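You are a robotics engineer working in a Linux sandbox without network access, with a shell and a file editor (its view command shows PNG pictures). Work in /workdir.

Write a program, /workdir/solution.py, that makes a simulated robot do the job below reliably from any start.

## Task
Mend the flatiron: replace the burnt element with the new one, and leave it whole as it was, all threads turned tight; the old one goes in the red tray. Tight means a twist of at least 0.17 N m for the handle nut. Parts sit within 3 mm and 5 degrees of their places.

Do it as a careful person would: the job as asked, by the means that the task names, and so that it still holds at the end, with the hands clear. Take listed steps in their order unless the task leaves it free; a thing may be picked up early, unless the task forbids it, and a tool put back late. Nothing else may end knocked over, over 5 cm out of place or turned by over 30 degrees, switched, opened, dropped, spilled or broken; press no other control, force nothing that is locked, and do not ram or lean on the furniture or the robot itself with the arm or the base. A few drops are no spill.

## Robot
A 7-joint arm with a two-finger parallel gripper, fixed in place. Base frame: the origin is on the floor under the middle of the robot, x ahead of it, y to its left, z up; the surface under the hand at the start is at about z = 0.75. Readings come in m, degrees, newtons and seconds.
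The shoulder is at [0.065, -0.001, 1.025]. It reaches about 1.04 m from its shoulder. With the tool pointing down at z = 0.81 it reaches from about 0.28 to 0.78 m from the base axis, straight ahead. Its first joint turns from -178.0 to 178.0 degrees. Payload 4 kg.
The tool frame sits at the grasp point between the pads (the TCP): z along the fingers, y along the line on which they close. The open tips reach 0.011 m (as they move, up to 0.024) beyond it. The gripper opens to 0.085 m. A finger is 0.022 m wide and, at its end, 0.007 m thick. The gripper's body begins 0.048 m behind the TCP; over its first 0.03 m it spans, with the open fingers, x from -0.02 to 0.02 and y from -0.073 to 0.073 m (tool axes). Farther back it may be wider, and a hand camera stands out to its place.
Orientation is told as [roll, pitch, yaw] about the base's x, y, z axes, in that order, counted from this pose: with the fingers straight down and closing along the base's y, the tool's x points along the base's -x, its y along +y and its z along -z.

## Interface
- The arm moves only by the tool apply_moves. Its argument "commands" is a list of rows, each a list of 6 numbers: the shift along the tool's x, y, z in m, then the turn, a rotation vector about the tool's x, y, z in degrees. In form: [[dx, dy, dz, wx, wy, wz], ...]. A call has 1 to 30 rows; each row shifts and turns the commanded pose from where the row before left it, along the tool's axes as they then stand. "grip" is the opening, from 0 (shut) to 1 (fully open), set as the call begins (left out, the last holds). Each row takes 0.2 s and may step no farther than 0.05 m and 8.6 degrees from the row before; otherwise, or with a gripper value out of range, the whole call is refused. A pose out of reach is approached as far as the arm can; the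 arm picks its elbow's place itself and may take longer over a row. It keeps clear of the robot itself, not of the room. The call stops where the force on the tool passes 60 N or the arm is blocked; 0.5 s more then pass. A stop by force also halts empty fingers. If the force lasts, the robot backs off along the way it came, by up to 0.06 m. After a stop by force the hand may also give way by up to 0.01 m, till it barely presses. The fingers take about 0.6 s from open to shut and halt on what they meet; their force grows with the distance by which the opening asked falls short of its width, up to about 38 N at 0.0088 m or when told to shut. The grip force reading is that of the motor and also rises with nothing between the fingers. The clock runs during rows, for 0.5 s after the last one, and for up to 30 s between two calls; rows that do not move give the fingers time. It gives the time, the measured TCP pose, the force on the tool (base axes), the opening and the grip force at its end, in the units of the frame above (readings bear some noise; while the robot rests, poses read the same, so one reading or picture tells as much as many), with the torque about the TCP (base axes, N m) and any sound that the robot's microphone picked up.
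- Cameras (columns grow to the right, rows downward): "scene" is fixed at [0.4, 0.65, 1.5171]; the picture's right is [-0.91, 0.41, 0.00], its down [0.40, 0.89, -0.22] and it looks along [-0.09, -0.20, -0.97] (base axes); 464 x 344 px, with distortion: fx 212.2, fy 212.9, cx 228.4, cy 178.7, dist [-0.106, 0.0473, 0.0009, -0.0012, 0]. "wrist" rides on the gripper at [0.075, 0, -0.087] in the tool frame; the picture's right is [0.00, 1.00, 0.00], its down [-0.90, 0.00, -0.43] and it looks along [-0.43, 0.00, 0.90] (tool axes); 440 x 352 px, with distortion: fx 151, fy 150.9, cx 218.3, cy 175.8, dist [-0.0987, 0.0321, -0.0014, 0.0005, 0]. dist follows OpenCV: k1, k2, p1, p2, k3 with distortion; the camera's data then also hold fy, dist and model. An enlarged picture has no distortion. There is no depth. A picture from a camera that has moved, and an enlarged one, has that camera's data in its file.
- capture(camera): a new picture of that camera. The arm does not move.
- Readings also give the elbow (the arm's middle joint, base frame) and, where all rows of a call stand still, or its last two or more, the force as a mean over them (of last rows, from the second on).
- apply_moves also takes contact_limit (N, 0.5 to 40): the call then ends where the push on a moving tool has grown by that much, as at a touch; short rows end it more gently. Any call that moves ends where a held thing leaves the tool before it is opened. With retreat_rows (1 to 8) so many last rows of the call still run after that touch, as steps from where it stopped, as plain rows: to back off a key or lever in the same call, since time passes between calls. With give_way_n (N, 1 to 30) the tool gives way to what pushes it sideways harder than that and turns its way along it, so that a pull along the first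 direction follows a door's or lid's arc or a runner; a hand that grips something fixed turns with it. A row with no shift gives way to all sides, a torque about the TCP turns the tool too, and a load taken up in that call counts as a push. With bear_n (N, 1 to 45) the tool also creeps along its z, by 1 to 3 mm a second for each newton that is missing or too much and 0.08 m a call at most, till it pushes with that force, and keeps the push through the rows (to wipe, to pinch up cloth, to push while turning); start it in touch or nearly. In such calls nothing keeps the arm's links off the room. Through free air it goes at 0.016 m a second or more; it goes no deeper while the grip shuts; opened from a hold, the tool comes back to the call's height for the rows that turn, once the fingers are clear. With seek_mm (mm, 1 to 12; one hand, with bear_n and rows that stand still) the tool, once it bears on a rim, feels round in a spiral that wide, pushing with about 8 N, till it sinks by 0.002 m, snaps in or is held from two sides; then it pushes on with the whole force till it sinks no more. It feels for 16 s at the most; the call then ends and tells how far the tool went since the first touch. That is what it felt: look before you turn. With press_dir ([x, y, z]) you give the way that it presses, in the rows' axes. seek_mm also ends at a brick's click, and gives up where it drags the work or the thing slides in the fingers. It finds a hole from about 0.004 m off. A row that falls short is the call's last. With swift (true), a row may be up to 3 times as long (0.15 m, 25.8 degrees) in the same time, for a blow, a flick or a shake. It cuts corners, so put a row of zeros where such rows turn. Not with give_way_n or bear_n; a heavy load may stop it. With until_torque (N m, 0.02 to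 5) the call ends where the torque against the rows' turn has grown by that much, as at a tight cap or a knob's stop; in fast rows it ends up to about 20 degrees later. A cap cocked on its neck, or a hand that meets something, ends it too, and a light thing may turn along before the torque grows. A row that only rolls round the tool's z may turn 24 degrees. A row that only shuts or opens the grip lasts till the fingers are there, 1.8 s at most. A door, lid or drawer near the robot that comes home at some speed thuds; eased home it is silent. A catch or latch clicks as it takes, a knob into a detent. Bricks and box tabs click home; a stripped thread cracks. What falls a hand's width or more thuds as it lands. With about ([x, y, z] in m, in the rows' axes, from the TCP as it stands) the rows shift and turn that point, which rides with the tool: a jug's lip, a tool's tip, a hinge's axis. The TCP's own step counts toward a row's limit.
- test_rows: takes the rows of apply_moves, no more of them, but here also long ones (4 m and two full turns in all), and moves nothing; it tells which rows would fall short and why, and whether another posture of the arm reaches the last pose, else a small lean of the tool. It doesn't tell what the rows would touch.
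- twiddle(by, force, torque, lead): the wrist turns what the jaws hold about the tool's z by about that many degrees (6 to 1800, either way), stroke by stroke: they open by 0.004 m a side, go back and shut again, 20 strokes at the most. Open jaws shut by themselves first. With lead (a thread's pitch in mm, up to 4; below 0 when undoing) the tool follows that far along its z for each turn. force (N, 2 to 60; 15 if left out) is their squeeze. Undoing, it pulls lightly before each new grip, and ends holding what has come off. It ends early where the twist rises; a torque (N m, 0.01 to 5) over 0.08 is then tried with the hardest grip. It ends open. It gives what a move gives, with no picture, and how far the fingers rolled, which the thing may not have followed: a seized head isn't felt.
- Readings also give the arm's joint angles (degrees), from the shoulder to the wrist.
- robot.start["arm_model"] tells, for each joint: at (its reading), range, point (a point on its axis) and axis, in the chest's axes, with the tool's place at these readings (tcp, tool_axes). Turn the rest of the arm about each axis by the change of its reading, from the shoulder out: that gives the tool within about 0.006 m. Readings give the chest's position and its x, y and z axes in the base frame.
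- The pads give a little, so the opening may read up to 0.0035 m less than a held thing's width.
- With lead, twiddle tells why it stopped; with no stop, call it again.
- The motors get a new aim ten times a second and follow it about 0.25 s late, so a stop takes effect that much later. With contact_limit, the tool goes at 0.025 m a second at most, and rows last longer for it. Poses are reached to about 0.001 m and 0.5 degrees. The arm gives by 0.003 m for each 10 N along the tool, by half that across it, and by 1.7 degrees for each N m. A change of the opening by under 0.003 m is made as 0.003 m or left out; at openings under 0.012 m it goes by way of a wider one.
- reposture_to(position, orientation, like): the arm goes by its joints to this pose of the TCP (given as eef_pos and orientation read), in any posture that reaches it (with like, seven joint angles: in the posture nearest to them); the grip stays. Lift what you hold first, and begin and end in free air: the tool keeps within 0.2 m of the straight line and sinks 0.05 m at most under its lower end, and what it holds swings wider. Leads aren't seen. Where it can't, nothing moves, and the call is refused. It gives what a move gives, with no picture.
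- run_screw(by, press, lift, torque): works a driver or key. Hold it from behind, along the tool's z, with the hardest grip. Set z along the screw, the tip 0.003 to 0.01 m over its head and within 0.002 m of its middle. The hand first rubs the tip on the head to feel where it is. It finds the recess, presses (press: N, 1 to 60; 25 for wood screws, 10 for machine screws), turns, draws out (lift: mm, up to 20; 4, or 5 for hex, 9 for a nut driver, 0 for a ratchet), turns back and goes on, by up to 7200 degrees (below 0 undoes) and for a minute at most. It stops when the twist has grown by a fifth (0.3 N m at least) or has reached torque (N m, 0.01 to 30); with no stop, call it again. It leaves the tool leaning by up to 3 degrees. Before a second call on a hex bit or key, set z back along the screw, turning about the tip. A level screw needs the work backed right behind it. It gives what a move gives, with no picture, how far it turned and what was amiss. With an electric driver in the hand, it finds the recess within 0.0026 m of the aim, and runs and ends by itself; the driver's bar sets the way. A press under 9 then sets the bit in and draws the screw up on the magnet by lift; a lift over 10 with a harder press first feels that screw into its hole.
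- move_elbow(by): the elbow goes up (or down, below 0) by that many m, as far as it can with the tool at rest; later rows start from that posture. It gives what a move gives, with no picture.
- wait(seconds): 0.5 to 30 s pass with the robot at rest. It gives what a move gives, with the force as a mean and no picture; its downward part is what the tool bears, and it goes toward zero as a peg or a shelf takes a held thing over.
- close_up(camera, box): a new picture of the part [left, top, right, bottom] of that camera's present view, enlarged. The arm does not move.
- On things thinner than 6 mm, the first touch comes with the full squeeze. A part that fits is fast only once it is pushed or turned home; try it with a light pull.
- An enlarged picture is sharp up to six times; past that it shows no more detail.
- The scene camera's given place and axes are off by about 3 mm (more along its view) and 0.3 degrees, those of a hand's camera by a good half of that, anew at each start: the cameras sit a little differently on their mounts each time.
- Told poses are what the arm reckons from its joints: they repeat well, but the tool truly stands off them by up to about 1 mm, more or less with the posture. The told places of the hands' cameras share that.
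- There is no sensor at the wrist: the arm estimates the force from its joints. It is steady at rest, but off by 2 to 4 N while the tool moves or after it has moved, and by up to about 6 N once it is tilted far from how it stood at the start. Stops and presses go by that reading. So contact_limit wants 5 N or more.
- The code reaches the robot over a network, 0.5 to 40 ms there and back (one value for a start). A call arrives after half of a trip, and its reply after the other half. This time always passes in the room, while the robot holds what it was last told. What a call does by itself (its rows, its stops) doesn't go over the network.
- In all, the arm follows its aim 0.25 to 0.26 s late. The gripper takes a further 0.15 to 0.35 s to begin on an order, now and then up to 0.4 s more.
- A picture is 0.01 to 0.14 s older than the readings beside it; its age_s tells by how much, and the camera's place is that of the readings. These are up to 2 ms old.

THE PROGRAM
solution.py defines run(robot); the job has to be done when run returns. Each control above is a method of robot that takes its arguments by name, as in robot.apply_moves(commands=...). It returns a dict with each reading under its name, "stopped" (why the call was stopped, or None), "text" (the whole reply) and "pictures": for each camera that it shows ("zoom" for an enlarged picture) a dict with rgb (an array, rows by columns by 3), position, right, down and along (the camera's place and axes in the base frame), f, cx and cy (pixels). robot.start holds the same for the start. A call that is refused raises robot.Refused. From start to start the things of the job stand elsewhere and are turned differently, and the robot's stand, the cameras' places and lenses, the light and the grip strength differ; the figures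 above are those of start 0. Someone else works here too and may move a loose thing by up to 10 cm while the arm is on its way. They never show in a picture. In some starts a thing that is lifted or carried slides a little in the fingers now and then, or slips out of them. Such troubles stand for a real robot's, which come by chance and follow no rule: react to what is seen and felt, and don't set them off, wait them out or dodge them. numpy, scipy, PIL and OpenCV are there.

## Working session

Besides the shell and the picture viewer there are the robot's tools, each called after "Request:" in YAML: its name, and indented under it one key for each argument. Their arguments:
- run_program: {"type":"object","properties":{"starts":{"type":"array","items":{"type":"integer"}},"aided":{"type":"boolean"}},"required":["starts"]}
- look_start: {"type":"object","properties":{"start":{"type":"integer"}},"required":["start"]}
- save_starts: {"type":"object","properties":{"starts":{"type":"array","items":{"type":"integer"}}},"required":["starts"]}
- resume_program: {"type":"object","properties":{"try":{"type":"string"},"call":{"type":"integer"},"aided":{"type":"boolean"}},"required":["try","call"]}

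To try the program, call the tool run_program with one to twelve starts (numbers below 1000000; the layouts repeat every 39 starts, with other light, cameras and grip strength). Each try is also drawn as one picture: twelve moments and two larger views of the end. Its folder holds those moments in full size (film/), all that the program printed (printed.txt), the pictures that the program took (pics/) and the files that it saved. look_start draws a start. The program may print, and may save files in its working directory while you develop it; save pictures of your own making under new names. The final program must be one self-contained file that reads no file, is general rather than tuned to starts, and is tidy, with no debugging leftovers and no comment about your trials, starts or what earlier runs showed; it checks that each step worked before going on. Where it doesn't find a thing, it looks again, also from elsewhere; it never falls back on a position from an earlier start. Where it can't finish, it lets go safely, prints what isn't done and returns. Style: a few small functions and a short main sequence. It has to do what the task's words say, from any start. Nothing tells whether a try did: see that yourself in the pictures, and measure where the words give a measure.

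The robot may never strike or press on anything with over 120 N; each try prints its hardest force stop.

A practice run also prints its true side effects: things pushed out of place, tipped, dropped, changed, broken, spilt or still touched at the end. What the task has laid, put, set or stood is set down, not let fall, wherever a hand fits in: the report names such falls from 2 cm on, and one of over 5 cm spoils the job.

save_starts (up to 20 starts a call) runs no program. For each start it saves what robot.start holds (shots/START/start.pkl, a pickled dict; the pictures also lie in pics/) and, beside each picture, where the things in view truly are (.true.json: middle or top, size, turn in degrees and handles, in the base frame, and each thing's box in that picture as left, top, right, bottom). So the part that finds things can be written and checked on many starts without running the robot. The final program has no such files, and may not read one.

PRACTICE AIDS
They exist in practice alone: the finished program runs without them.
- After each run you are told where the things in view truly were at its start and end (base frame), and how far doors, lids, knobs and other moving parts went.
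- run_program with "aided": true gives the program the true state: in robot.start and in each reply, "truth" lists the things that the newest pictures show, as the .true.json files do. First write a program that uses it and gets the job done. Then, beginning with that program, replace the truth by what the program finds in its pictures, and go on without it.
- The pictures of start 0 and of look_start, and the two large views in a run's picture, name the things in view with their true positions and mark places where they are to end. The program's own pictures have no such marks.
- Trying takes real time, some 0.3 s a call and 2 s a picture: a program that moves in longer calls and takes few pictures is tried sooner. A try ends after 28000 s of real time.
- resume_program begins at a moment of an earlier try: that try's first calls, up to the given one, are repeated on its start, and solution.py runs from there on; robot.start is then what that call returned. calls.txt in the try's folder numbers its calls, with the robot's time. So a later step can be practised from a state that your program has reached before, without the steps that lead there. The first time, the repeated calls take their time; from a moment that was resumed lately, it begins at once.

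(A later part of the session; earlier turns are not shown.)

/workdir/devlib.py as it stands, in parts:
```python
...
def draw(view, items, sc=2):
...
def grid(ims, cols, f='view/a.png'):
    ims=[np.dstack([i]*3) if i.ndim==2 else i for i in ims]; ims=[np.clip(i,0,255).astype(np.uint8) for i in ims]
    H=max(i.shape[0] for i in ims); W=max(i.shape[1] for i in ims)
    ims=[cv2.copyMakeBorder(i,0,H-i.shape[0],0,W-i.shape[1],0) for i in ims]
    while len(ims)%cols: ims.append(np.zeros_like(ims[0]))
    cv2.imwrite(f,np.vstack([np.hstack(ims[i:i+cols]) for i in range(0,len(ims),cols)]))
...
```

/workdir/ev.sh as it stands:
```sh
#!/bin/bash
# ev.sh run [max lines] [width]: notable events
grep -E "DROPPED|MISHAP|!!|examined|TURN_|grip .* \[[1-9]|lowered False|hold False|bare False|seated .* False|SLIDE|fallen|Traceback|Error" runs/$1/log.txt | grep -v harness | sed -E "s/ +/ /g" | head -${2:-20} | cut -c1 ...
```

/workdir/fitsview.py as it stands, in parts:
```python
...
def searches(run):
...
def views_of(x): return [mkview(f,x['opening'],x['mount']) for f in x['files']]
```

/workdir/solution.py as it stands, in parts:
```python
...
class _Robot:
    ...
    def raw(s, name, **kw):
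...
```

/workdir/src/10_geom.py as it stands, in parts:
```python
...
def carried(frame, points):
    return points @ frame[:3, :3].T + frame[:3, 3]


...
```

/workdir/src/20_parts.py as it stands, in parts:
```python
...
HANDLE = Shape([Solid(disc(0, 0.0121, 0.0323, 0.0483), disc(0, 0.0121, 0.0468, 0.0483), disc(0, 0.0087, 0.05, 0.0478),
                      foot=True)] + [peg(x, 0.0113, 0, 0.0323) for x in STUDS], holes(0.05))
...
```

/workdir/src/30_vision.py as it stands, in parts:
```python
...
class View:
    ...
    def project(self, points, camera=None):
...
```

```bash
cd /workdir && cat src/30_vision* src/35_search* src/37_table*
```

```text
# ---------------------------------------------------------------- seeing

def sample(image, uv):
    uv = np.clip(uv, -9, 9999).astype(np.float32)
    return cv2.remap(image, uv[..., 0], uv[..., 1], cv2.INTER_LINEAR, borderMode=cv2.BORDER_REPLICATE)


def slopes(image):
    return [cv2.Scharr(image, cv2.CV_32F, dx, 1 - dx, scale=1 / 32) for dx in (1, 0)]


class View:
    """A picture with its camera."""

    def __init__(self, picture, mount=np.eye(4)):
        told = np.eye(4)
        told[:3] = np.column_stack([picture[key] for key in ("right", "down", "along", "position")])
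        self.camera = told @ mount
        self.focal = np.array([picture["f"], picture.get("fy", picture["f"])])
        self.centre = np.array([picture["cx"], picture["cy"]])
        self.dist = picture.get("dist", np.zeros(5))
        self.rgb = picture["rgb"].astype(np.float32)
        self.tone = cv2.GaussianBlur(16 * np.sqrt(self.rgb + 6), (0, 0), 0.7)
        self.slopes = slopes(self.tone)
        self.grain = max(0.5, float(np.median(norm(self.slopes[0], axis=2))))
        self.open, self.blockers = np.pad(np.ones(np.subtract(self.rgb.shape[:2], 4), np.float32), 2), []

    def block(self, shape, at):
        """Notes something that stands in the way."""
        self.blockers.append((shape, at))
        for solid in shape.solids:
            corners = self.project(carried(at, np.vstack(solid.rims))).clip(-4000, 4000)
            cv2.fillConvexPoly(self.open, cv2.convexHull(np.int32(corners)), 0)

    def discounting(self, placed):
        """A copy in which known things hide what lies behind them, and their edges are no sign of another."""
        view = copy(self)
        view.open, view.blockers = self.open.copy(), self.blockers + [item for item in placed if item[0] is not TRAY]
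        for shape, at in placed:
            width = int(0.006 * self.focal[0] / norm(self.camera[:3, 3] - at[:3, 3]))
            for centre in self.project(carried(at, self.edges_of(shape, at)[:, :3])):
                cv2.circle(view.open, np.int32(centre.round()).tolist(), width, 0, -1)
        return view

    def project(self, points, camera=None):
        local = carried(inv(self.camera if camera is None else camera), points)
        depth = np.maximum(local[..., 2], 1e-3)
        x, y = local[..., 0] / depth, local[..., 1] / depth
        k1, k2, p1, p2, k3 = self.dist
        r2 = x * x + y * y
        gain = 1 + r2 * (k1 + r2 * (k2 + r2 * k3))
        bent = [x * gain + 2 * p1 * x * y + p2 * (r2 + 2 * x * x), y * gain + p1 * (r2 + 2 * y * y) + 2 * p2 * x * y]
        return np.stack(bent, -1) * self.focal + self.centre

    def shows(self, points):
        uv = self.project(points)
        clear = np.all((uv > 2) & (uv < np.array(self.rgb.shape[1::-1]) - 3), axis=-1)
        for shape, at in self.blockers:
            back = inv(at)
            clear[clear] = ~shape.hides(carried(back, points[clear]), carried(back, self.camera[:3, 3]))
        return clear

    def edges_of(self, shape, at):
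        edges = shape.seen_from(carried(inv(at), self.camera[:3, 3]))
        return edges[self.shows(carried(at, edges[:, :3]))]

    def match(self, edges, at, camera, reach):
        """For each model edge: its normal, how far off a like edge lies in the picture (px), and its weight."""
        uv = self.project(carried(at, edges[:, :3]), camera)
        way = self.project(carried(at, edges[:, :3] + 1e-4 * edges[:, 3:]), camera) - uv
        normal = way[:, ::-1] * [1, -1] / (norm(way, axis=1, keepdims=True) + 1e-12)
        steps = np.arange(-np.ceil(reach) - 1, np.ceil(reach) + 1.5)
        gx, gy = (sample(g, uv[:, None] + normal[:, None] * steps[:, None]) for g in self.slopes)
        nx, ny = normal.T[:, :, None, None].astype(np.float32)
        across, aside = norm(gx * nx + gy * ny, axis=2), norm(gy * nx - gx * ny, axis=2)
        before, here, after = across[:, :-2], across[:, 1:-1], across[:, 2:]
        peak = (here >= before) & (here > after) & (here > 2.5 * aside[:, 1:-1]) & (here > 2.5 * self.grain)
        offset = steps[1:-1] + 0.5 * (after - before) / np.maximum(2 * here - before - after, 1e-6)
        weight = peak * here / (here + 6 * self.grain)
        best = np.arange(len(uv)), np.argmax(weight * np.exp(-1.5 * (offset / reach) ** 2), axis=1)
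        return normal, np.where(peak[best], offset[best], 0), weight[best]


FLAT = np.array([0.01, 0.01, 0.0007, 0.15, 0.15, 10])
SNUG = np.array([0.001, 0.001, 0.0002, 0.01, 0.01, 1])
PINCHED = np.array([0.005, 0.001, 0.005, 1, 0.7, 2])
LOOSE = np.array([0.01, 0.01, 0.01, 8, 8, 8])
MOUNTED = np.array([0.0015, 0.0015, 0.0015, 0.2, 0.2, 0.2])
FIXED = np.full(6, 1e-7)
UNITS = np.array([1e-4, 1e-4, 1e-4, 0.05, 0.05, 0.05])
CHANCE = 0.35
SEEN = 0.55
CLEARLY_SEEN = 0.75


def fit(views, shape, start, freedom=FLAT, reach=0.005, mount_freedom=FIXED):
    """Draws a shape onto the edges in the views.

    Returns its pose, the share of its edges that the views bear out, and the
    correction of the camera's mount, as far as that is left free.
    """
    state, prior = np.zeros(12), np.r_[freedom, mount_freedom] ** -2.0
    steps = np.diag(np.r_[UNITS, UNITS])[:12 if mount_freedom is not FIXED else 6]
    for turn, shrink in enumerate((1, 1, 0.7, 0.5, 0.35, 0.25, 0.15, 0, 0)):
        at, mount = start @ nudge(state[:6]), nudge(state[6:])
        if turn in (0, 5):
            shown = [(view, view.edges_of(shape, at)) for view in views]
            shown = [(view, edges) for view, edges in shown if len(edges) > 8]
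            if not shown:
                return start, 0.0, np.eye(4)
        trials = [(start @ nudge(s[:6]), nudge(s[6:])) for s in state + steps]
        normal_matrix, pull, agree = np.diag(prior), -prior * state, []
        for view, edges in shown:
            pixels = max(1.5, shrink * reach * view.focal[0] / norm(view.camera[:3, 3] - at[:3, 3]))
            normal, offset, weight = view.match(edges, at, view.camera @ mount, pixels)
            uv = view.project(carried(at, edges[:, :3]), view.camera @ mount)
            moved = np.array([view.project(carried(a, edges[:, :3]), view.camera @ m) - uv for a, m in trials])
            rates = np.zeros((12, len(edges)))
            rates[:len(steps)] = (moved * normal).sum(2) / steps.sum(1)[:, None]
            agree.append((weight > 0) & (abs(offset) < 1.2))
            weight = weight / (1 + (2 * offset / pixels) ** 2) / 4
            normal_matrix += (rates * weight) @ rates.T
            pull += (rates * weight) @ offset
        state += np.linalg.solve(normal_matrix, pull)
    return start @ nudge(state[:6]), float(np.concatenate(agree).mean()), nudge(state[6:])


def evidence(views, shape, at):
    """By how many edges the views bear a pose out beyond chance; none if those all run one way."""
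    total = np.zeros((2, 2))
    for view in views:
        edges = view.edges_of(shape, at)
        if len(edges):
            _, offset, weight = view.match(edges, at, view.camera, 1.5)
            ways = edges[:, 3:] @ at[:2, :3].T
            total += (ways.T * (((weight > 0) & (abs(offset) < 1.2)) - CHANCE)) @ ways
    return total.trace() * (np.linalg.eigvalsh(total)[0] > 4)


def best_fit(view, shape, start, other_starts, freedom):
    """The pose and share from one start or, where these leave a doubt, clearly better ones from another."""
    first = fit([view], shape, start, freedom)[:2]
    if first[1] > CLEARLY_SEEN:
        return first
    other = max((fit([view], shape, at, freedom)[:2] for at in other_starts), key=lambda found: found[1])
    return other if other[1] > first[1] + 0.05 else first


CELL = 0.004
LEVEL = 0.0125


class Grid:
    """A square of level cells about a place."""

    def __init__(self, at, span):
        self.span, self.shape = span, (int(2 * span / CELL),) * 2
        self.corner = at[:2, 3] - span

    def points(self, z):
        i, j = np.indices(self.shape)
        return np.dstack([self.corner[0] + i * CELL, self.corner[1] + j * CELL, np.full(self.shape, z)])

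    def cells(self, points):
        cells = np.clip(((points[..., :2] - self.corner) / CELL).round().astype(int), 0, self.shape[0] - 1)
        return cells[..., 0], cells[..., 1]

    def cover(self, outlines, margin=0.0):
        """The cells within margin of any of the convex outlines."""
        inside = np.zeros(self.shape, np.uint8)
        for outline in outlines:
            cv2.fillConvexPoly(inside, cv2.convexHull(np.int32(self.cells(outline)[::-1]).T), 1)
        return clearance(inside == 0) <= margin

    def laid_out(self, view, z):
        """A picture as it falls on the cells at a height, and how much it counts at each."""
        points, eye = self.points(z), view.camera[:3, 3]
        blur = 0.3 * CELL * view.focal[0] / (eye[2] - z)
        uv = view.project(points)
        steep = (eye[2] - z) / norm(points - eye, axis=2)
        return sample(cv2.GaussianBlur(view.tone, (0, 0), blur), uv), steep ** 6 * (sample(view.open, uv) > 0.99)


def clearance(mask):
    """How far each cell lies inside the mask."""
    return CELL * cv2.distanceTransform(mask.astype(np.uint8), cv2.DIST_L2, cv2.DIST_MASK_PRECISE)


def edge_field(views, grid, z):
    """The edges at a height, as complex numbers at twice the angle of their normals."""
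    field, count = 0, 1e-6
    for view in views:
        image, weight = grid.laid_out(view, z)
        gy, gx = slopes(image)
        edge = ((gx + 1j * gy) ** 2).sum(2)
        field, count = field + weight * edge / (abs(edge) + 40), count + weight
    return ndimage.gaussian_filter(field / count, 0.7).astype(np.complex64)


def likely_poses(views, shape, grid, attitudes, lifts):
    """Where the edges in the views look most like the shape, in one of the attitudes, so many steps over the table."""
    field = cache(lambda level: fft.fft2(edge_field(views, grid, TABLE + LEVEL * level)))
    found = []
    for attitude in attitudes:
        attitude = raised(attitude, -shape.lowest(attitude))
        edges = shape.seen_from(9 * attitude[2, :3])
        points, ways = carried(attitude, edges[:, :3]), edges[:, 3:] @ attitude[:2, :3].T
        ways = ways @ [1, 1j] * np.sqrt((ways @ inv(ways.T @ ways) * ways).sum(1) / (ways ** 2 + 1e-9).sum(1))
        levels, layer = np.unique((points[:, 2] / LEVEL).round(), return_inverse=True)
        fields = np.array([[field(level + lift) for level in levels] for lift in lifts])
        best, best_yaw = np.zeros((2, len(lifts), *grid.shape), np.float32)
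        for yaw in range(0, 360, 8):
            turn, stamps = np.exp(1j * np.radians(yaw)), np.zeros(fields.shape[1:], np.complex64)
            spots = (turn * (points[:, :2] @ [1, 1j]) / CELL).round()
            np.add.at(stamps, (layer, spots.real.astype(int), spots.imag.astype(int)), -(turn * ways) ** 2)
            likeness = fft.ifft2((fields * fft.fft2(stamps).conj()).sum(1)).real
            best_yaw[likeness > best], best = yaw, np.maximum(best, likeness)
        best[best < ndimage.maximum_filter(best, (1, 9, 9))] = 0
        peaks = zip(*np.unravel_index(np.argsort(-best, axis=None)[:30], best.shape))
        found += [(best[k, i, j], pose(*grid.corner + CELL * np.array([i, j]), TABLE + LEVEL * lifts[k],
                                       best_yaw[k, i, j]) @ attitude) for k, i, j in peaks]
    return [at for _, at in sorted(found, key=lambda peak: -peak[0])]


HAND_BALLS = np.array([[0, 0, 0.02], [-0.075, 0, 0.087], [0, 0, 0.1], [0, 0, 0.2]])
HAND_RADII = np.array([0.06, 0.035, 0.06, 0.05])
KNUCKLES = np.array(list(product((-0.015, 0.015), np.linspace(-0.04, 0.04, 6), [0])))


def roughness(image):
    return norm(np.dstack(slopes(image - cv2.GaussianBlur(image, (0, 0), 2))), axis=2)


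class Table:
    """A map of the table top, and of the room beside whatever else stands on it."""

    def __init__(self, views, middle, placed):
        self.grid = grid = Grid(middle, 0.64)
        rough, tint, count = 0, 0, 1e-6
        for view in views:
            for shape, at in placed:
                view.block(shape, at)
            image, weight = grid.laid_out(view, TABLE)
            weight = weight * (clearance(weight > 0) > 2 * CELL)
            rough = rough + weight * roughness(image)
            tint, count = tint + weight * np.log(image[..., 0] / image[..., 2]), count + weight
        outlines = [carried(at, shape.outline) for shape, at in placed]
        smooth = (ndimage.gaussian_filter(rough / count, 0.6) < 2.2) & (count > 0.01)
        tint = ndimage.median_filter(tint / count, 5)
        tint -= np.median(tint[smooth & grid.cover(outlines, 0.05)])
        patches, number = ndimage.label(clearance(smooth & (abs(tint) < 0.024)) > 2 * CELL)
        alike = abs(ndimage.median(tint, patches, np.arange(number + 1))) < 0.013
        alike &= np.bincount(patches.ravel()) * CELL ** 2 > 0.003
        bare = clearance(~alike[patches] | (patches == 0)) <= 2 * CELL
        points = grid.points(TABLE)[..., :2]
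        sides = ConvexHull(points[bare | grid.cover(outlines)])
        beyond = points @ sides.equations[:, :2].T + sides.equations[:, 2] > 0
        lengths = norm(np.diff(sides.points[sides.simplices], axis=1), axis=(1, 2))
        front = np.argmax(lengths * (sides.equations[:, 2] > 0))
        self.top = (bare | grid.cover(outlines, 0.03)) & ~beyond.any(2)
        self.open = clearance(clearance(~self.top & ~beyond[..., front]) <= 3 * CELL) > 3 * CELL
        self.room = clearance(self.open) - clearance(~self.open)

    def still_bare(self, view, outline):
        """Tells whether a view shows only the top within an outline; what else it shows goes on the map."""
        image, weight = self.grid.laid_out(view, TABLE)
        rough = (roughness(image) > 8) & self.grid.cover([outline]) & (clearance(weight > 0) > 4 * CELL)
        if rough.sum() < 8:
            return True
        self.top &= clearance(~rough) > 0.02
        return False

    def crowding(self, hands, load=()):
        """How far the hand and the outline of its load come too near to other things, summed over the poses."""
        points = np.vstack([HAND_BALLS, *load])
        needed = np.r_[HAND_RADII, np.zeros(len(load))] + 0.02
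        room = self.room[self.grid.cells(np.array([carried(hand, points) for hand in hands]))]
        return (needed - room).max(1).clip(0).sum()

    def best_place(self, hands, outline, taken, tall, cost, yaws=range(0, 360, 10)):
        """The cheapest pose for an outline on the bare top, with room for the hand's poses; None if there is none."""
        outline = np.vstack([outline.mean(0) + share * (outline - outline.mean(0)) for share in (1, 0.6, 0.2)])
        space = clearance(self.top & ~self.grid.cover(taken))
        room = np.minimum(self.room, clearance(~self.grid.cover(tall)))
        spots = self.grid.points(TABLE)[::2, ::2][space[::2, ::2] > 0.015]
        best, lowest = None, np.inf
        for yaw in yaws:
            beside = space[self.grid.cells(spots[:, None] + carried(pose(yaw=yaw), outline))].min(1)
            price = np.where(beside < CELL, np.inf, cost(spots, yaw) + 300 * (0.035 - beside).clip(0) ** 2)
            for hand in pose(yaw=yaw) @ np.array(hands):
                above = room[self.grid.cells(spots[:, None] + carried(hand, HAND_BALLS))] - HAND_RADII
                price += 300 * (0.04 - above.min(1)).clip(0) ** 2 + strain(hand, spots)
            if price.min() < lowest:
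                best, lowest = pose(*spots[price.argmin()], yaw), price.min()
        return best
```

```bash
cd /workdir && cat exp/debug.py; cat build.py; cat lg.sh; cat evs.sh; ls runs/029_start28 runs/029_start28/film; awk '$2=="#353",$2=="#372"' runs/029_start28/moves.txt | cut -c1-330
```

```text
# ==== diagnostics (practice only)
import time, functools, traceback, pickle, random
np.set_printoptions(suppress=True, linewidth=200)
D = dict(arm=None, truth={}, t0=time.time(), drops=0)
DROPS = 0   # set by build.py: how many things the harness lets fall in a try
def _mm(a, b): return ' '.join('%.1f' % x for x in six_of(inv(a) @ b) * [1e3, 1e3, 1e3, 1, 1, 1])
def _p(a): return 'None' if a is None else '(%.4f %.4f %.4f y%.1f t%.1f)' % (*a[:3, 3], yaw_of(a), tilt_of(a))
def _now(): return '%6.1f #%d' % (D['arm'].reading['clock'], D['n']) if D['arm'] else ''
class _Robot:
    def __init__(s, r):
        s._r = r; s.start = r.start; s.Refused = r.Refused; D['n'] = 0
        s.rng = random.Random(int(r.start['pictures']['wrist']['rgb'].sum()) + SEED)
    def _drop(s, kw):
        b = D.get('bench'); rows = kw['commands']
        if not b or b.held in (None, iron) or D['drops'] >= DROPS or 'grip' in kw or D.get('screwing') or b.arm.opening > b.grip.width + 0.004: return None
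        if ONLY and not any(o in b.held.name for o in ONLY): return None
        if b.held.shape.lowest(b.arm.aim @ b.hold) < TABLE + 0.01 or s.rng.random() > RATE * len(rows) * (0.3 if 'contact_limit' in kw else 1): return None
        k = s.rng.randrange(len(rows)) + 1
        r = s.raw('apply_moves', **{**kw, 'commands': rows[:k]})
        if r['stopped']: return r
        D['drops'] += 1
        s.raw('apply_moves', commands=[[0] * 6] * 3, grip=(r['opening'] + 0.012) / 0.085)
        r = dict(s.raw('apply_moves', commands=[[0] * 6], grip=0))
        print(_now(), 'DROPPED', b.held.name, _p(b.arm.hand @ b.hold), r['eef_pos'])
        r['stopped'] = 'the held thing left the tool'
        return r
    def raw(s, name, **kw):
        r = getattr(s._r, name)(**kw); D['n'] += 1
        if r.get('truth'): D['truth'] = r['truth']
        if 'eef_pos' in r:
            o = {k: v for k, v in kw.items() if k not in ('commands', 'position', 'orientation', 'like')}
            line = '%s #%d %s n%d %s p%s o%s F%s M%s w%s q %s %s %s' % (r['clock'], D['n'], name, len(kw.get('commands', [])), o, r['eef_pos'], r['orientation'], r['force'], r['wrist_torque'], r['opening'], [round(q) for q in r['joint angles']], r['stopped'] or '', r.get('sound', ''))
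            D['log'].write(line + ' N%s\n' % [(t['yaw'], t['centre'][2]) for t in r.get('truth') or [] if 'nut' in t['name']])
            if r.get('sound') or (r['stopped'] and 'contact_limit' not in kw) or 'left' in str(r['stopped']): print('   !!', line)
        else: D['log'].write('#%d %s %s\n' % (D['n'], name, kw))
        D['log'].flush()
        return r
    def __getattr__(s, name):
        return lambda **kw: (name == 'apply_moves' and s._drop(kw)) or s.raw(name, **kw)
def _wrap(owner, name, after=None, before=None, always=None):
    f = owner[name] if isinstance(owner, dict) else getattr(owner, name)
    @functools.wraps(f)
    def g(*a, **k):
        if before: before(*a, **k)
        try: r = f(*a, **k)
        finally:
            if always: always()
        if after: after(r, *a, **k)
        return r
    if isinstance(owner, dict): owner[name] = g
    else: setattr(owner, name, g)
G = globals()
def _truth(*keys): return [(t['name'], t.get('centre'), t.get('yaw'), t.get('tilt')) for t in D['truth'] if not keys or any(k in t['name'] for k in keys)]
def _key(t): return t.name.split()[-1] if t is not iron else 'sole'
def _fit(r, views, shape, start, freedom=FLAT, reach=0.005, **k):
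    if D.get('inner') or D.get('searching'): return
    kind = [n for n, v in G.items() if v is freedom and n.isupper()]
    print(_now(), '     fit', kind, 'score %.2f' % r[1], 'moved', _mm(start, r[0]), _p(r[0]), 'mount ' + _mm(np.eye(4), r[2]) if k else '')
    D['fits'].append((D['n'], kind, start, r[0], r[1], D['arm'].mount, D['arm'].opening, D['bench'].held and D['bench'].held.name, D['bench'].hold, [p.name for p in D['bench'].stack]))
def _search(r, s, t, views, grid, fallen=False):
    print(_now(), '  search', t.name, len(views), 'fallen' if fallen else '', len(r), *[_p(a) for a in r[:3]], 'cpu %.1f' % (time.process_time() - D['cpu']), [x[1:] for x in _truth(_key(t))] if fallen else '')
    D['searches'].append(dict(n=D['n'], thing=t.name, views=len(views), corner=grid.corner, shape=grid.shape, fallen=fallen, found=r, mount=s.arm.mount, opening=s.arm.opening,
                              places={k.name: v for k, v in s.places.items()}, stack=[p.name for p in s.stack], truth=D['truth']))
_wrap(G, 'fit', _fit)
_wrap(G, 'best_fit', lambda r, v, sh, st, o, fr: _fit(r, [v], sh, st, fr), lambda *a: D.update(inner=1), lambda: D.update(inner=0))
_wrap(Bench, '__init__', lambda r, s, robot: D.update(arm=s.arm, bench=s))
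_wrap(Bench, 'search', _search, lambda *a, **k: D.update(searching=1, cpu=time.process_time()), lambda: D.update(searching=0))
_wrap(Bench, 'check_hold', lambda r, s: print(_now(), '  hold', r, s.held.name, _mm(inv(s.held.grip), s.hold), s.arm.opening))
_wrap(Bench, 'examine', lambda r, s, t, at: print(_now(), '  examined', t.name, r, _p(s.places[t])))
_wrap(Bench, 'best_grip', lambda r, s, t: print(_now(), '  grip', t.name, [i for i, g in enumerate(t.grips) if g is r], 'hand', _p(s.places[t] @ r.hand), 'twist %.0f' % twist(s.places[t] @ r.hand)))
_wrap(G, 'final_stroke', lambda r, a: print(_now(), '  final stroke', r, 'twist %.0f' % twist(a.aim)))
_wrap(Bench, 'sees_seated', lambda r, s, t: print(_now(), '  seated', t.name, r))
_wrap(Table, 'still_bare', lambda r, s, *a: print(_now(), '  bare', r))
_wrap(G, 'lower', lambda r, a, g, t: print(_now(), '  lowered', r, 'over %.1f' % ((a.hand - g)[2, 3] * 1e3), a.reading['force'], bool(a.reading['stopped'])))
_wrap(Mishap, '__init__', lambda r, s, *a: print(_now(), 'MISHAP', *a))
for _n in ('unscrew', 'start_thread', 'screw_down'):
    _wrap(G, _n, before=lambda *a: D.update(screwing=1), always=lambda: D.update(screwing=0))
for _n in ('pick_up', 'set_down', 'put_on', 'thread_on', 'start_thread', 'screw_down', 'leave_hold', 'turn_up', 'turn_over', 'lay', 'slide_iron'):
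    _wrap(G, _n, before=lambda b, *a, n=_n, **k: print(_now(), n.upper(), *[x.name if isinstance(x, Thing) else _p(x) for x in a], b.held and b.held.name, 'real %.0f' % (time.time() - D['t0'])))
_pick_up, _plan, _done = pick_up, plan, set()
def pick_up(bench, thing):
    mounted = thing in bench.stack
    _pick_up(bench, thing)
    R = bench.arm.robot
    if DROPS == -1 and mounted and thing not in _done and (not ONLY or any(o in thing.name for o in ONLY)):
        _done.add(thing)
        if R.rng.random() < RATE:
            w = 0.02 if thing in (handle, *nuts) else 0.04
            bench.arm.go(bench.arm.aim @ pose(R.rng.uniform(-0.03, 0.03), R.rng.uniform(-w, w)))
            print(_now(), 'DROPPED', thing.name, _p(bench.arm.hand @ bench.hold))
            bench.arm.rows([pose()] * 3, grip=(bench.arm.opening + 0.012) / 0.085); bench.arm.fingers(0)
            raise Mishap('harness drop')
def plan(bench):
    steps = _plan(bench)
    if DROPS < 0: steps = steps[:[s[0] for s in steps].index('put the new element on')]
    return steps
def _flip(bench, part):
    arm = bench.arm
    if part is handle:
        pick_up(bench, part); hand = pose(z=0.1) @ tipped(arm.robot.rng.choice([-50, 50]))
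    else:
        keep = part.grips; x, z, w = (-0.069, 0.014, 0.0255) if part is fresh else (-0.02, 0.016, 0.014)
        part.grips = [g for lean in (-38, 38) for g in top_grips(w, pose(x, 0, z) @ tipped(0, lean) @ pose(z=0.017))]
        try: pick_up(bench, part)
        finally: part.grips = keep
        lean = six_of(pose(yaw=-yaw_of(arm.aim)) @ arm.aim)[4]
        hand = pose(z=0.22) @ tipped(0, -np.sign(lean) * 80)
    place = turning_place(bench, [hand], disc(0, 0.07, 0) + (hand @ bench.hold @ part.middle)[:3, 3] * [1, 1, 0])
    arm.rise(TABLE + 0.25); bench.travel(place @ hand); arm.go(place @ hand)
    print(_now(), 'DROPPED', part.name, _p(arm.hand @ bench.hold)); arm.rows([pose()] * 3, grip=0.6); arm.fingers(0); raise Mishap('harness drop')
def _cycle(bench, part):
    if not D.get('flipped'):
        D['flipped'] = 1; _flip(bench, part)
    transfer(bench, part, park); D['flipped'] = 0
_plan1 = plan
def plan(bench):
    steps = _plan1(bench)
    if DROPS == -2:
        parts = [p for p in (fresh, handle, plate) if any(o in p.name for o in ONLY)]
        last = 'take the pressure plate off' if plate in parts else 'take the handle off' if handle in parts else None
        steps = (steps[:[s[0] for s in steps].index(last) + 1] if last else []) + [('flip', _cycle, p) for p in parts * 2]
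    return steps
_wrap(G, 'persist', before=lambda *a: D.update(mishaps=0))
class _Cap(BaseException): pass
def _count(b, t):
    D['mishaps'] += 1
    if D['mishaps'] > 6: print('Stopped by the harness on', t.name); raise _Cap
_wrap(G, 'pick_up', before=_count)
def _lost(r, s, *a):
    if "can't find" in a[0]: D['mishaps'] += 4
_wrap(Mishap, '__init__', _lost)
_run = run
def run(robot):
    import sys, io
    D['log'] = open('moves.txt', 'w'); D['fits'] = []; D['searches'] = []
    out = sys.stdout; sys.stdout = f = open('log.txt', 'w', buffering=1)
    try: _run(_Robot(robot))
    except _Cap: pass
    except Exception: traceback.print_exc(file=f)
    finally:
        sys.stdout = out; f.close()
        b = D.get('bench')
        pickle.dump(dict(fits=D['fits'], searches=D['searches'], table=b and b.table and vars(b.table) | {'grid': vars(b.table.grid)}), open('state.pkl', 'wb'))
        L = open('log.txt').read().splitlines()
        for l in [l for l in L[:-1] if 'MISHAP' in l and 'harness' not in l or 'is tight' in l][:4] + [l for l in L if l.startswith(('Stopped', 'The iron', 'Traceback'))]: print(l[:70])
import sys, glob
# build.py            -> final file;  build.py dbg [drops rate seed only,only] -> with diagnostics;  build.py file -> experiment in place of main
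files = sorted(glob.glob('/workdir/src/*.py'))
a = sys.argv[1:]
if a[:1] == ['dbg']: files.append('/workdir/exp/debug.py')
elif a: files = files[:-1] + a
text = ''.join(open(f).read() for f in files).rstrip() + '\n'
if a[:1] == ['dbg']:
    o = a[1:] + ['0', '0.01', '0', ''][len(a) - 1:]
    text = text.replace('DROPS = 0 ', 'DROPS, RATE, SEED, ONLY = %s, %s, %s, %r ' % (*o[:3], [x for x in o[3].split(',') if x]))
open('/workdir/solution.py', 'w').write(text)
#!/bin/bash
# lg.sh run from to [width]: log lines between two clock times
awk -v a=$2 -v b=$3 '{t=($1=="!!")?$2:$1; if (t+0>0) c=t+0; if (c>=a && c<=b) print}' runs/$1/log.txt | sed -E "s/\[\('iron sole.*//; s/ +/ /g" | cut -c1-${4:-190}
#!/bin/bash
# evs.sh run [n]: short event list
bash ev.sh $1 999 230 | sed -E "s/\[\(\[.*//" | grep -v " search \|seated" | cut -c1-${3:-130} | head -${2:-24}
runs/029_start28:
calls.txt
film
film.png
log.txt
moves.txt
pics
printed.txt
solution.py
state.pkl

runs/029_start28/film:
00_0s.png
01_40s.png
02_79s.png
03_104s.png
04_134s.png
05_204s.png
06_257s.png
07_367s.png
08_465s.png
09_579s.png
10_843s.png
11_920s.png
```

```bash
cd /workdir && grep -E " #(35[4-9]|36[5-9]|37[0-9]|38[0-9]|39[0-9]) apply" runs/029_start28/moves.txt | sed -E 's/ N\[.*//' | cut -c1-260; bash lg.sh 029_start28 655 680 260; ls runs/029_start28/pics | sed -n '50,75p'
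```

```text
692.4 #354 apply_moves n13 {'grip': 0.46470588235294114} p[0.2724, 0.518, 0.9096] o[0.0, 0.0, -52.7] F[0.6, -0.1, -1.0] M[0.08, 0.02, 0.1] w0.04 q [50, 45, -35, 72, 26, 70, 42]  
694.1 #355 apply_moves n6 {} p[0.2719, 0.5178, 0.9101] o[0.3, -30.0, -52.4] F[0.3, -1.6, 0.0] M[0.16, 0.03, -0.02] w0.04 q [72, 58, -22, 49, 38, 100, 38]  
695.0 #356 apply_moves n2 {} p[0.2722, 0.517, 0.8664] o[0.4, -30.1, -52.5] F[0.3, -0.3, 0.9] M[0.04, 0.12, -0.04] w0.04 q [72, 60, -22, 53, 38, 94, 36]  
699.4 #357 apply_moves n21 {'contact_limit': 8} p[0.2968, 0.486, 0.7986] o[0.4, -30.0, -52.5] F[1.4, -2.4, 1.7] M[0.06, 0.28, -0.09] w0.04 q [68, 61, -20, 64, 40, 83, 32] stopped in row 19: the force on the tool changed by as much as was asked; the commanded p
700.6 #358 apply_moves n2 {} p[0.2712, 0.5173, 0.8662] o[0.3, -29.9, -52.4] F[1.8, -0.6, 0.6] M[0.03, 0.25, -0.19] w0.04 q [72, 60, -21, 53, 38, 94, 36]  
701.5 #359 apply_moves n2 {} p[0.2714, 0.5179, 0.9102] o[0.3, -29.9, -52.4] F[1.3, -0.2, 0.8] M[0.19, 0.2, -0.3] w0.04 q [72, 57, -21, 50, 37, 99, 38]  
733.7 #366 apply_moves n13 {'grip': 0.46470588235294114} p[0.3447, 0.5726, 0.9091] o[0.0, -0.2, -52.2] F[0.9, -0.6, -2.2] M[0.01, 0.02, -0.12] w0.04 q [66, 52, 7, 50, -6, 78, 67]  
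736.7 #367 apply_moves n12 {} p[0.345, 0.5718, 0.9101] o[2.8, -29.1, -52.3] F[1.5, -0.1, 0.2] M[0.01, 0.26, -0.1] w0.04 q [78, 68, 16, 22, 11, 104, 60]  
737.6 #368 apply_moves n2 {} p[0.3447, 0.5722, 0.8667] o[1.5, -29.7, -52.1] F[1.1, -1.1, 1.1] M[0.12, 0.04, -0.15] w0.04 q [78, 71, 16, 23, 11, 101, 58]  
742.0 #369 apply_moves n21 {'contact_limit': 8} p[0.3694, 0.5417, 0.7992] o[0.7, -29.6, -52.2] F[1.9, -1.5, 2.0] M[0.07, 0.2, -0.23] w0.04 q [76, 70, 15, 39, 11, 87, 57] stopped in row 19: the force on the tool changed by as much as was asked; the commanded po
743.2 #370 apply_moves n2 {} p[0.3448, 0.5726, 0.8663] o[1.0, -29.4, -52.2] F[1.4, -1.0, 0.0] M[0.12, 0.31, -0.2] w0.04 q [77, 72, 15, 22, 11, 102, 58]  
744.3 #371 apply_moves n2 {} p[0.3449, 0.5731, 0.9095] o[2.8, -28.7, -52.0] F[1.2, 0.2, 0.2] M[-0.09, 0.18, -0.27] w0.04 q [78, 68, 15, 23, 12, 103, 60]  
747.8 #372 apply_moves n15 {} p[0.2307, 0.5667, 1.0293] o[0.0, 0.0, -118.5] F[0.5, -0.6, 0.0] M[0.04, -0.03, -0.11] w0.04 q [79, 41, 14, 50, -9, 90, -7]  
749.6 #374 apply_moves n6 {} p[0.2886, 0.4213, 1.0299] o[0.0, 0.2, -118.5] F[1.3, -1.3, -0.2] M[0.14, 0.14, -0.09] w0.04 q [70, 24, 13, 79, -6, 77, 5]  
751.6 #376 apply_moves n6 {} p[0.4419, 0.4515, 1.0297] o[0.0, -0.1, -118.5] F[1.0, -0.8, 0.4] M[0.21, 0.03, 0.03] w0.04 q [56, 41, 15, 50, -10, 90, 17]  
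778.5 #378 apply_moves n13 {'grip': 0.46470588235294114} p[0.4203, 0.4763, 0.91] o[-0.3, -0.1, -51.9] F[0.5, -0.3, -0.1] M[0.01, 0.07, -0.13] w0.04 q [53, 46, 0, 63, 0, 72, 76]  
780.4 #379 apply_moves n6 {} p[0.4197, 0.4769, 0.9099] o[0.2, 29.9, -52.0] F[-0.8, -0.1, -0.4] M[0.15, -0.12, -0.2] w0.04 q [31, 46, -14, 72, -22, 63, 98]  
781.5 #380 apply_moves n2 {} p[0.4198, 0.4761, 0.8664] o[0.2, 29.9, -52.1] F[0.2, -0.5, 0.7] M[0.04, -0.15, -0.1] w0.04 q [30, 49, -14, 75, -22, 58, 100]  
786.2 #381 apply_moves n21 {'contact_limit': 8} p[0.3894, 0.5163, 0.7788] o[0.2, 29.9, -52.0] F[0.0, -1.1, -0.1] M[0.26, -0.06, 0.04] w0.04 q [35, 57, -15, 77, -24, 47, 102]  
787.5 #382 apply_moves n1 {'grip': 0.0} p[0.3894, 0.5163, 0.7786] o[0.2, 29.9, -52.1] F[0.3, -0.9, -0.1] M[0.24, -0.04, 0.04] w0.0229 q [35, 57, -15, 77, -24, 47, 102]  
789.3 #383 apply_moves n6 {} p[0.3894, 0.5159, 0.897] o[0.3, 29.8, -52.0] F[0.8, -0.4, -0.9] M[0.18, 0.03, -0.29] w0.0229 q [36, 47, -13, 73, -23, 59, 95]  
798.9 #384 apply_moves n25 {} p[0.3557, 0.5139, 0.8969] o[-0.2, 29.9, 169.8] F[1.7, -0.9, -0.6] M[0.1, 0.29, 0.02] w0.0229 q [108, 61, 73, 79, -34, 61, -54]  
800.0 #385 apply_moves n3 {} p[0.3562, 0.5133, 0.8087] o[-0.2, 29.9, 169.8] F[0.4, -0.8, -0.3] M[0.16, 0.11, 0.0] w0.0229 q [107, 68, 68, 83, -40, 52, -54]  
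804.2 #386 apply_moves n18 {'contact_limit': 6} p[0.3549, 0.5135, 0.7788] o[-0.5, 30.3, 169.6] F[1.7, -1.0, 0.1] M[0.19, 0.28, 0.06] w0.0229 q [107, 71, 66, 84, -41, 49, -55] stopped in row 18: the force on the tool changed by as much as was asked; the command
805.5 #387 apply_moves n1 {'grip': 0.4341176470588235} p[0.355, 0.5136, 0.7788] o[0.1, 29.8, 169.8] F[1.5, -0.7, -0.1] M[0.08, 0.2, 0.0] w0.0371 q [107, 71, 66, 83, -41, 50, -55]  
807.4 #388 apply_moves n6 {} p[0.336, 0.5164, 0.9103] o[0.2, 0.2, 169.8] F[0.2, -0.5, -0.7] M[0.13, -0.03, -0.06] w0.0371 q [87, 53, 58, 68, -43, 81, -45]  
810.6 #389 apply_moves n13 {} p[0.2738, 0.5947, 1.0294] o[0.3, -0.2, -120.7] F[1.7, -1.0, -0.3] M[0.2, 0.12, -0.16] w0.0371 q [82, 52, 46, 34, -35, 102, 1]  
812.4 #391 apply_moves n6 {} p[0.3261, 0.447, 1.0304] o[-0.1, 0.0, -120.8] F[1.2, -1.7, -1.1] M[0.34, 0.25, -0.13] w0.0371 q [86, 35, 51, 70, -27, 86, 20]  
814.2 #393 apply_moves n6 {} p[0.4797, 0.4715, 1.0301] o[0.0, 0.0, -120.5] F[0.8, -0.9, 0.9] M[0.19, 0.15, -0.17] w0.0371 q [60, 52, 46, 34, -35, 102, 24]  
842.8 #395 apply_moves n14 {'grip': 0.46470588235294114} p[0.4247, 0.5016, 0.9093] o[0.0, -0.2, 170.1] F[0.5, -1.2, 0.0] M[0.2, 0.04, -0.22] w0.04 q [75, 56, 56, 58, -44, 84, -40]  
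844.5 #396 apply_moves n6 {} p[0.4247, 0.5021, 0.9096] o[-0.3, -29.9, 170.1] F[0.7, 0.3, -0.2] M[0.07, 0.06, 0.02] w0.04 q [50, 68, 40, 27, -58, 112, -48]  
845.5 #397 apply_moves n2 {} p[0.4242, 0.502, 0.866] o[-0.4, -30.1, 170.1] F[0.9, -1.1, 0.2] M[0.24, -0.03, -0.23] w0.04 q [51, 70, 39, 32, -57, 107, -44]  
849.8 #398 apply_moves n20 {'contact_limit': 8} p[0.3852, 0.5096, 0.7986] o[-0.8, -30.1, 170.1] F[-0.6, -0.5, 1.9] M[0.21, 0.03, -0.04] w0.04 q [58, 70, 40, 47, -58, 96, -37] stopped in row 19: the force on the tool changed by as much as was asked; the command
851.6 #399 apply_moves n2 {} p[0.4244, 0.5023, 0.8653] o[-0.2, -30.2, 169.8] F[0.9, -1.0, 0.0] M[0.2, 0.0, -0.1] w0.04 q [51, 70, 39, 32, -57, 107, -44]  
 !! 657.0 #345 apply_moves n6 {} p[0.3153, 0.4973, 0.9275] o[0.0, 0.0, -150.1] F[0.1, -0.3, 0.3] M[0.21, -0.11, -0.04] w0.0 q [54, 40, -16, 72, 11, 69, -41] stopped in row 6: the held thing left the tool; the commanded pose is now the measured one 
 657.0 #345 MISHAP the arm stopped in row 6: the held thing left the tool
the arm stopped in row 6: the held thing left the tool
 657.0 #345 LEAVE_HOLD handle real 1022
 659.5 #347 PICK_UP handle None real 1024
 665.4 #353 search handle 3 fallen 10 (0.3518 0.4904 0.7620 y-142.4 t88.4) (0.3518 0.4904 0.7620 y-142.4 t88.3) (0.3518 0.4904 0.7620 y-142.4 t88.3) cpu 23.3 [([0.337, 0.51, 0.762], -142.0, 90), ([0.347, 0.409, 0.757], 174.0, 0), ([0.124, 0.651, 0.757], -11.0,
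 665.4 #353 examined handle True (0.3518 0.4904 0.7623 y-142.4 t90.0)
 665.4 #353 grip handle [16] hand (0.3031 0.4782 0.7793 y-52.6 t30.0) twist 64
216_zoom.png
218_zoom.json
218_zoom.png
225_zoom.json
225_zoom.png
229_zoom.json
229_zoom.png
231_zoom.json
231_zoom.png
238_zoom.json
238_zoom.png
240_zoom.json
240_zoom.png
248_zoom.json
248_zoom.png
250_zoom.json
250_zoom.png
252_zoom.json
252_zoom.png
259_zoom.json
259_zoom.png
262_zoom.json
262_zoom.png
269_zoom.json
269_zoom.png
271_zoom.json
```

View /workdir/runs/029_start28/film/10_843s.png

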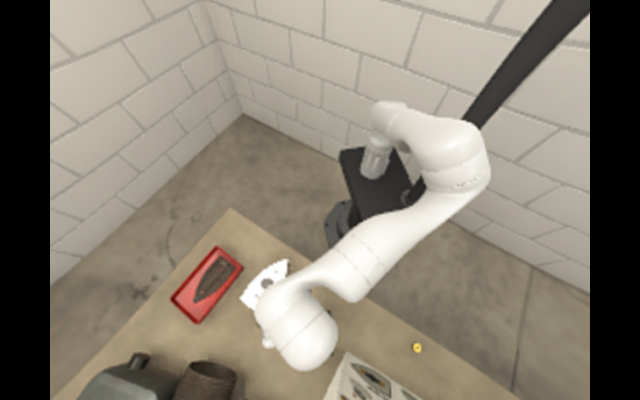

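```bash
cd /workdir && cat fitsview.py | head -60; cat devlib.py | head -60; ls runs/029_start28/pics | grep -E "^(34|35|36)[0-9]_zoom.png"
```

```text
from devlib import *
def fits(run):
    """Pairs each logged fit with its picture."""
    S=pickle.load(open(run+'/state.pkl','rb'))
    calls=[int(l.split()[0][1:]) for l in open(run+'/moves.txt') if 'close_up' in l]
    pics=dict(zip(calls,sorted(glob.glob(run+'/pics/*zoom.png'),key=lambda f:int(os.path.basename(f).split('_')[0]))))
    out=[]
    for n,kind,start,end,score,mount,opening,held,hold,stack in S['fits']:
        if n in pics: out.append(dict(n=n,kind=kind[0] if kind else '',start=start,end=end,score=score,mount=mount,opening=opening,held=held,hold=hold,stack=stack,f=pics[n]))
    return out
T={t.name:t for t in [iron,tray,burnt,fresh,plate,hood,handle]+nuts}
def view_of(x): return mkview(x['f'],x['opening'],x['mount'])
def pics_of(run):
    calls=[int(l.split()[0][1:]) for l in open(run+'/moves.txt') if 'close_up' in l]
    return dict(zip(calls,sorted(glob.glob(run+'/pics/*zoom.png'),key=lambda f:int(os.path.basename(f).split('_')[0]))))
class B(Bench):
    def __init__(s, x=None):
        s.held=None; s.failed=[]
        if x: s.stack=[T[n] for n in x['stack']]; s.places={T[n]:a for n,a in x['places'].items()}
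def searches(run):
    S=pickle.load(open(run+'/state.pkl','rb')); P=pics_of(run); out=[]
    tb=Table.__new__(Table); vars(tb).update(S['table']); g=Grid.__new__(Grid); vars(g).update(tb.grid); tb.grid=g
    for x in S['searches']:
        if not x['fallen']: continue
        g=Grid.__new__(Grid); g.corner,g.shape=x['corner'],x['shape']; g.span=g.shape[0]*CELL/2; x['grid']=g
        x['close']=g.shape[0]<=100
        ns=[n for n in P if n<=x['n']]
        if x['close'] or x['views']==3: x['files']=[P[n] for n in ns[-x['views']:]]
        else: x['files']=last+[P[n] for n in ns[-2:]]
        if not x['close']: last=x['files']
        x['bench']=B(x); x['bench'].table=tb; out.append(x)
    return out
def views_of(x): return [mkview(f,x['opening'],x['mount']) for f in x['files']]
import json, glob, pickle, time, sys, os
for f in sorted(glob.glob('/workdir/src/[0-8]*.py')): exec(compile(open(f).read(), f, 'exec'))
from dev import load
TO_CAM = np.eye(4); TO_CAM[:3,:3]=np.array([[0,1,0],[0.9028,0,0.43],[0.43,0,-0.9028]]).T; TO_CAM[:3,3]=[-0.075,0,0.0867]
def mkview(f, opening=0.085, mount=np.eye(4)):
    v = View(load(f), mount)
    if 'scene' not in f:
        v.hand = v.camera @ inv(mount) @ inv(TO_CAM); v.block(hand_shape(opening), v.hand)
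    return v
def layout(s):
    t={}
    for c in ('scene','wrist'):
        for x in json.load(open(f'/workdir/shots/{s%39}/pics/000_{c}.true.json'))['things']: t[x['name']]=x
    h=t['iron handle']; e=t['new element']; r=t['red tray']
    return dict(iron=pose(*h['centre'][:2],TABLE,t['iron hood']['yaw']), element=pose(*e['centre'][:2],TABLE,e['yaw'])@pose(-0.006), tray=pose(*(r.get('top') or r['centre'])[:2],TABLE,r['yaw']+90))
def draw(view, items, sc=2):
    im = cv2.resize(view.rgb[...,::-1].astype(np.uint8), None, fx=sc, fy=sc, interpolation=cv2.INTER_CUBIC)
    for shape, at in items:
        e = view.edges_of(shape, at)
        if not len(e): continue
        n, off, w = view.match(e, at, view.camera, 1.5)
        for (u,v),o,ww in zip(view.project(carried(at,e[:,:3])),off,w):
            cv2.circle(im,(int((u+.5)*sc*16-8),int((v+.5)*sc*16-8)),14,(0,255,0) if ww>0 and abs(o)<1.2 else (0,0,255),-1,cv2.LINE_AA,4)
    return im
def grid(ims, cols, f='view/a.png'):
    ims=[np.dstack([i]*3) if i.ndim==2 else i for i in ims]; ims=[np.clip(i,0,255).astype(np.uint8) for i in ims]
    H=max(i.shape[0] for i in ims); W=max(i.shape[1] for i in ims)
    ims=[cv2.copyMakeBorder(i,0,H-i.shape[0],0,W-i.shape[1],0) for i in ims]
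    while len(ims)%cols: ims.append(np.zeros_like(ims[0]))
    cv2.imwrite(f,np.vstack([np.hstack(ims[i:i+cols]) for i in range(0,len(ims),cols)]))
def mm(a,b): return (six_of(inv(a)@b)*[1e3,1e3,1e3,1,1,1]).round(1)
np.set_printoptions(suppress=True, linewidth=170)

WHOLE=joined([(SOLE,pose()),(HOOD,pose(z=.0105)),(HANDLE,pose(z=.039))]+[(NUT,pose(x,0,.089)) for x in STUDS])
346_zoom.png
348_zoom.png
350_zoom.png
353_zoom.png
360_zoom.png
362_zoom.png
368_zoom.png
```

```bash
cd /workdir && cat > t31.py <<'E'
from fitsview import *
S=searches('runs/029_start28')
x=[s for s in S if s['thing']=='handle'][0]
ims=[]
for v in views_of(x):
    at=x['found'][0]
    uv=v.project(carried(at,HANDLE.corners)); lo=np.maximum(uv.min(0)-15,0).astype(int); hi=(uv.max(0)+15).astype(int)
    im=draw(v,[(HANDLE,at)],3); raw=cv2.resize(v.rgb[...,::-1].astype(np.uint8),None,fx=3,fy=3,interpolation=cv2.INTER_CUBIC)
    ims+= [raw[lo[1]*3:hi[1]*3,lo[0]*3:hi[0]*3], im[lo[1]*3:hi[1]*3,lo[0]*3:hi[0]*3]]
grid(ims[0::2]+ims[1::2],3)
E
python3 t31.py
```

```text
(no output)
```

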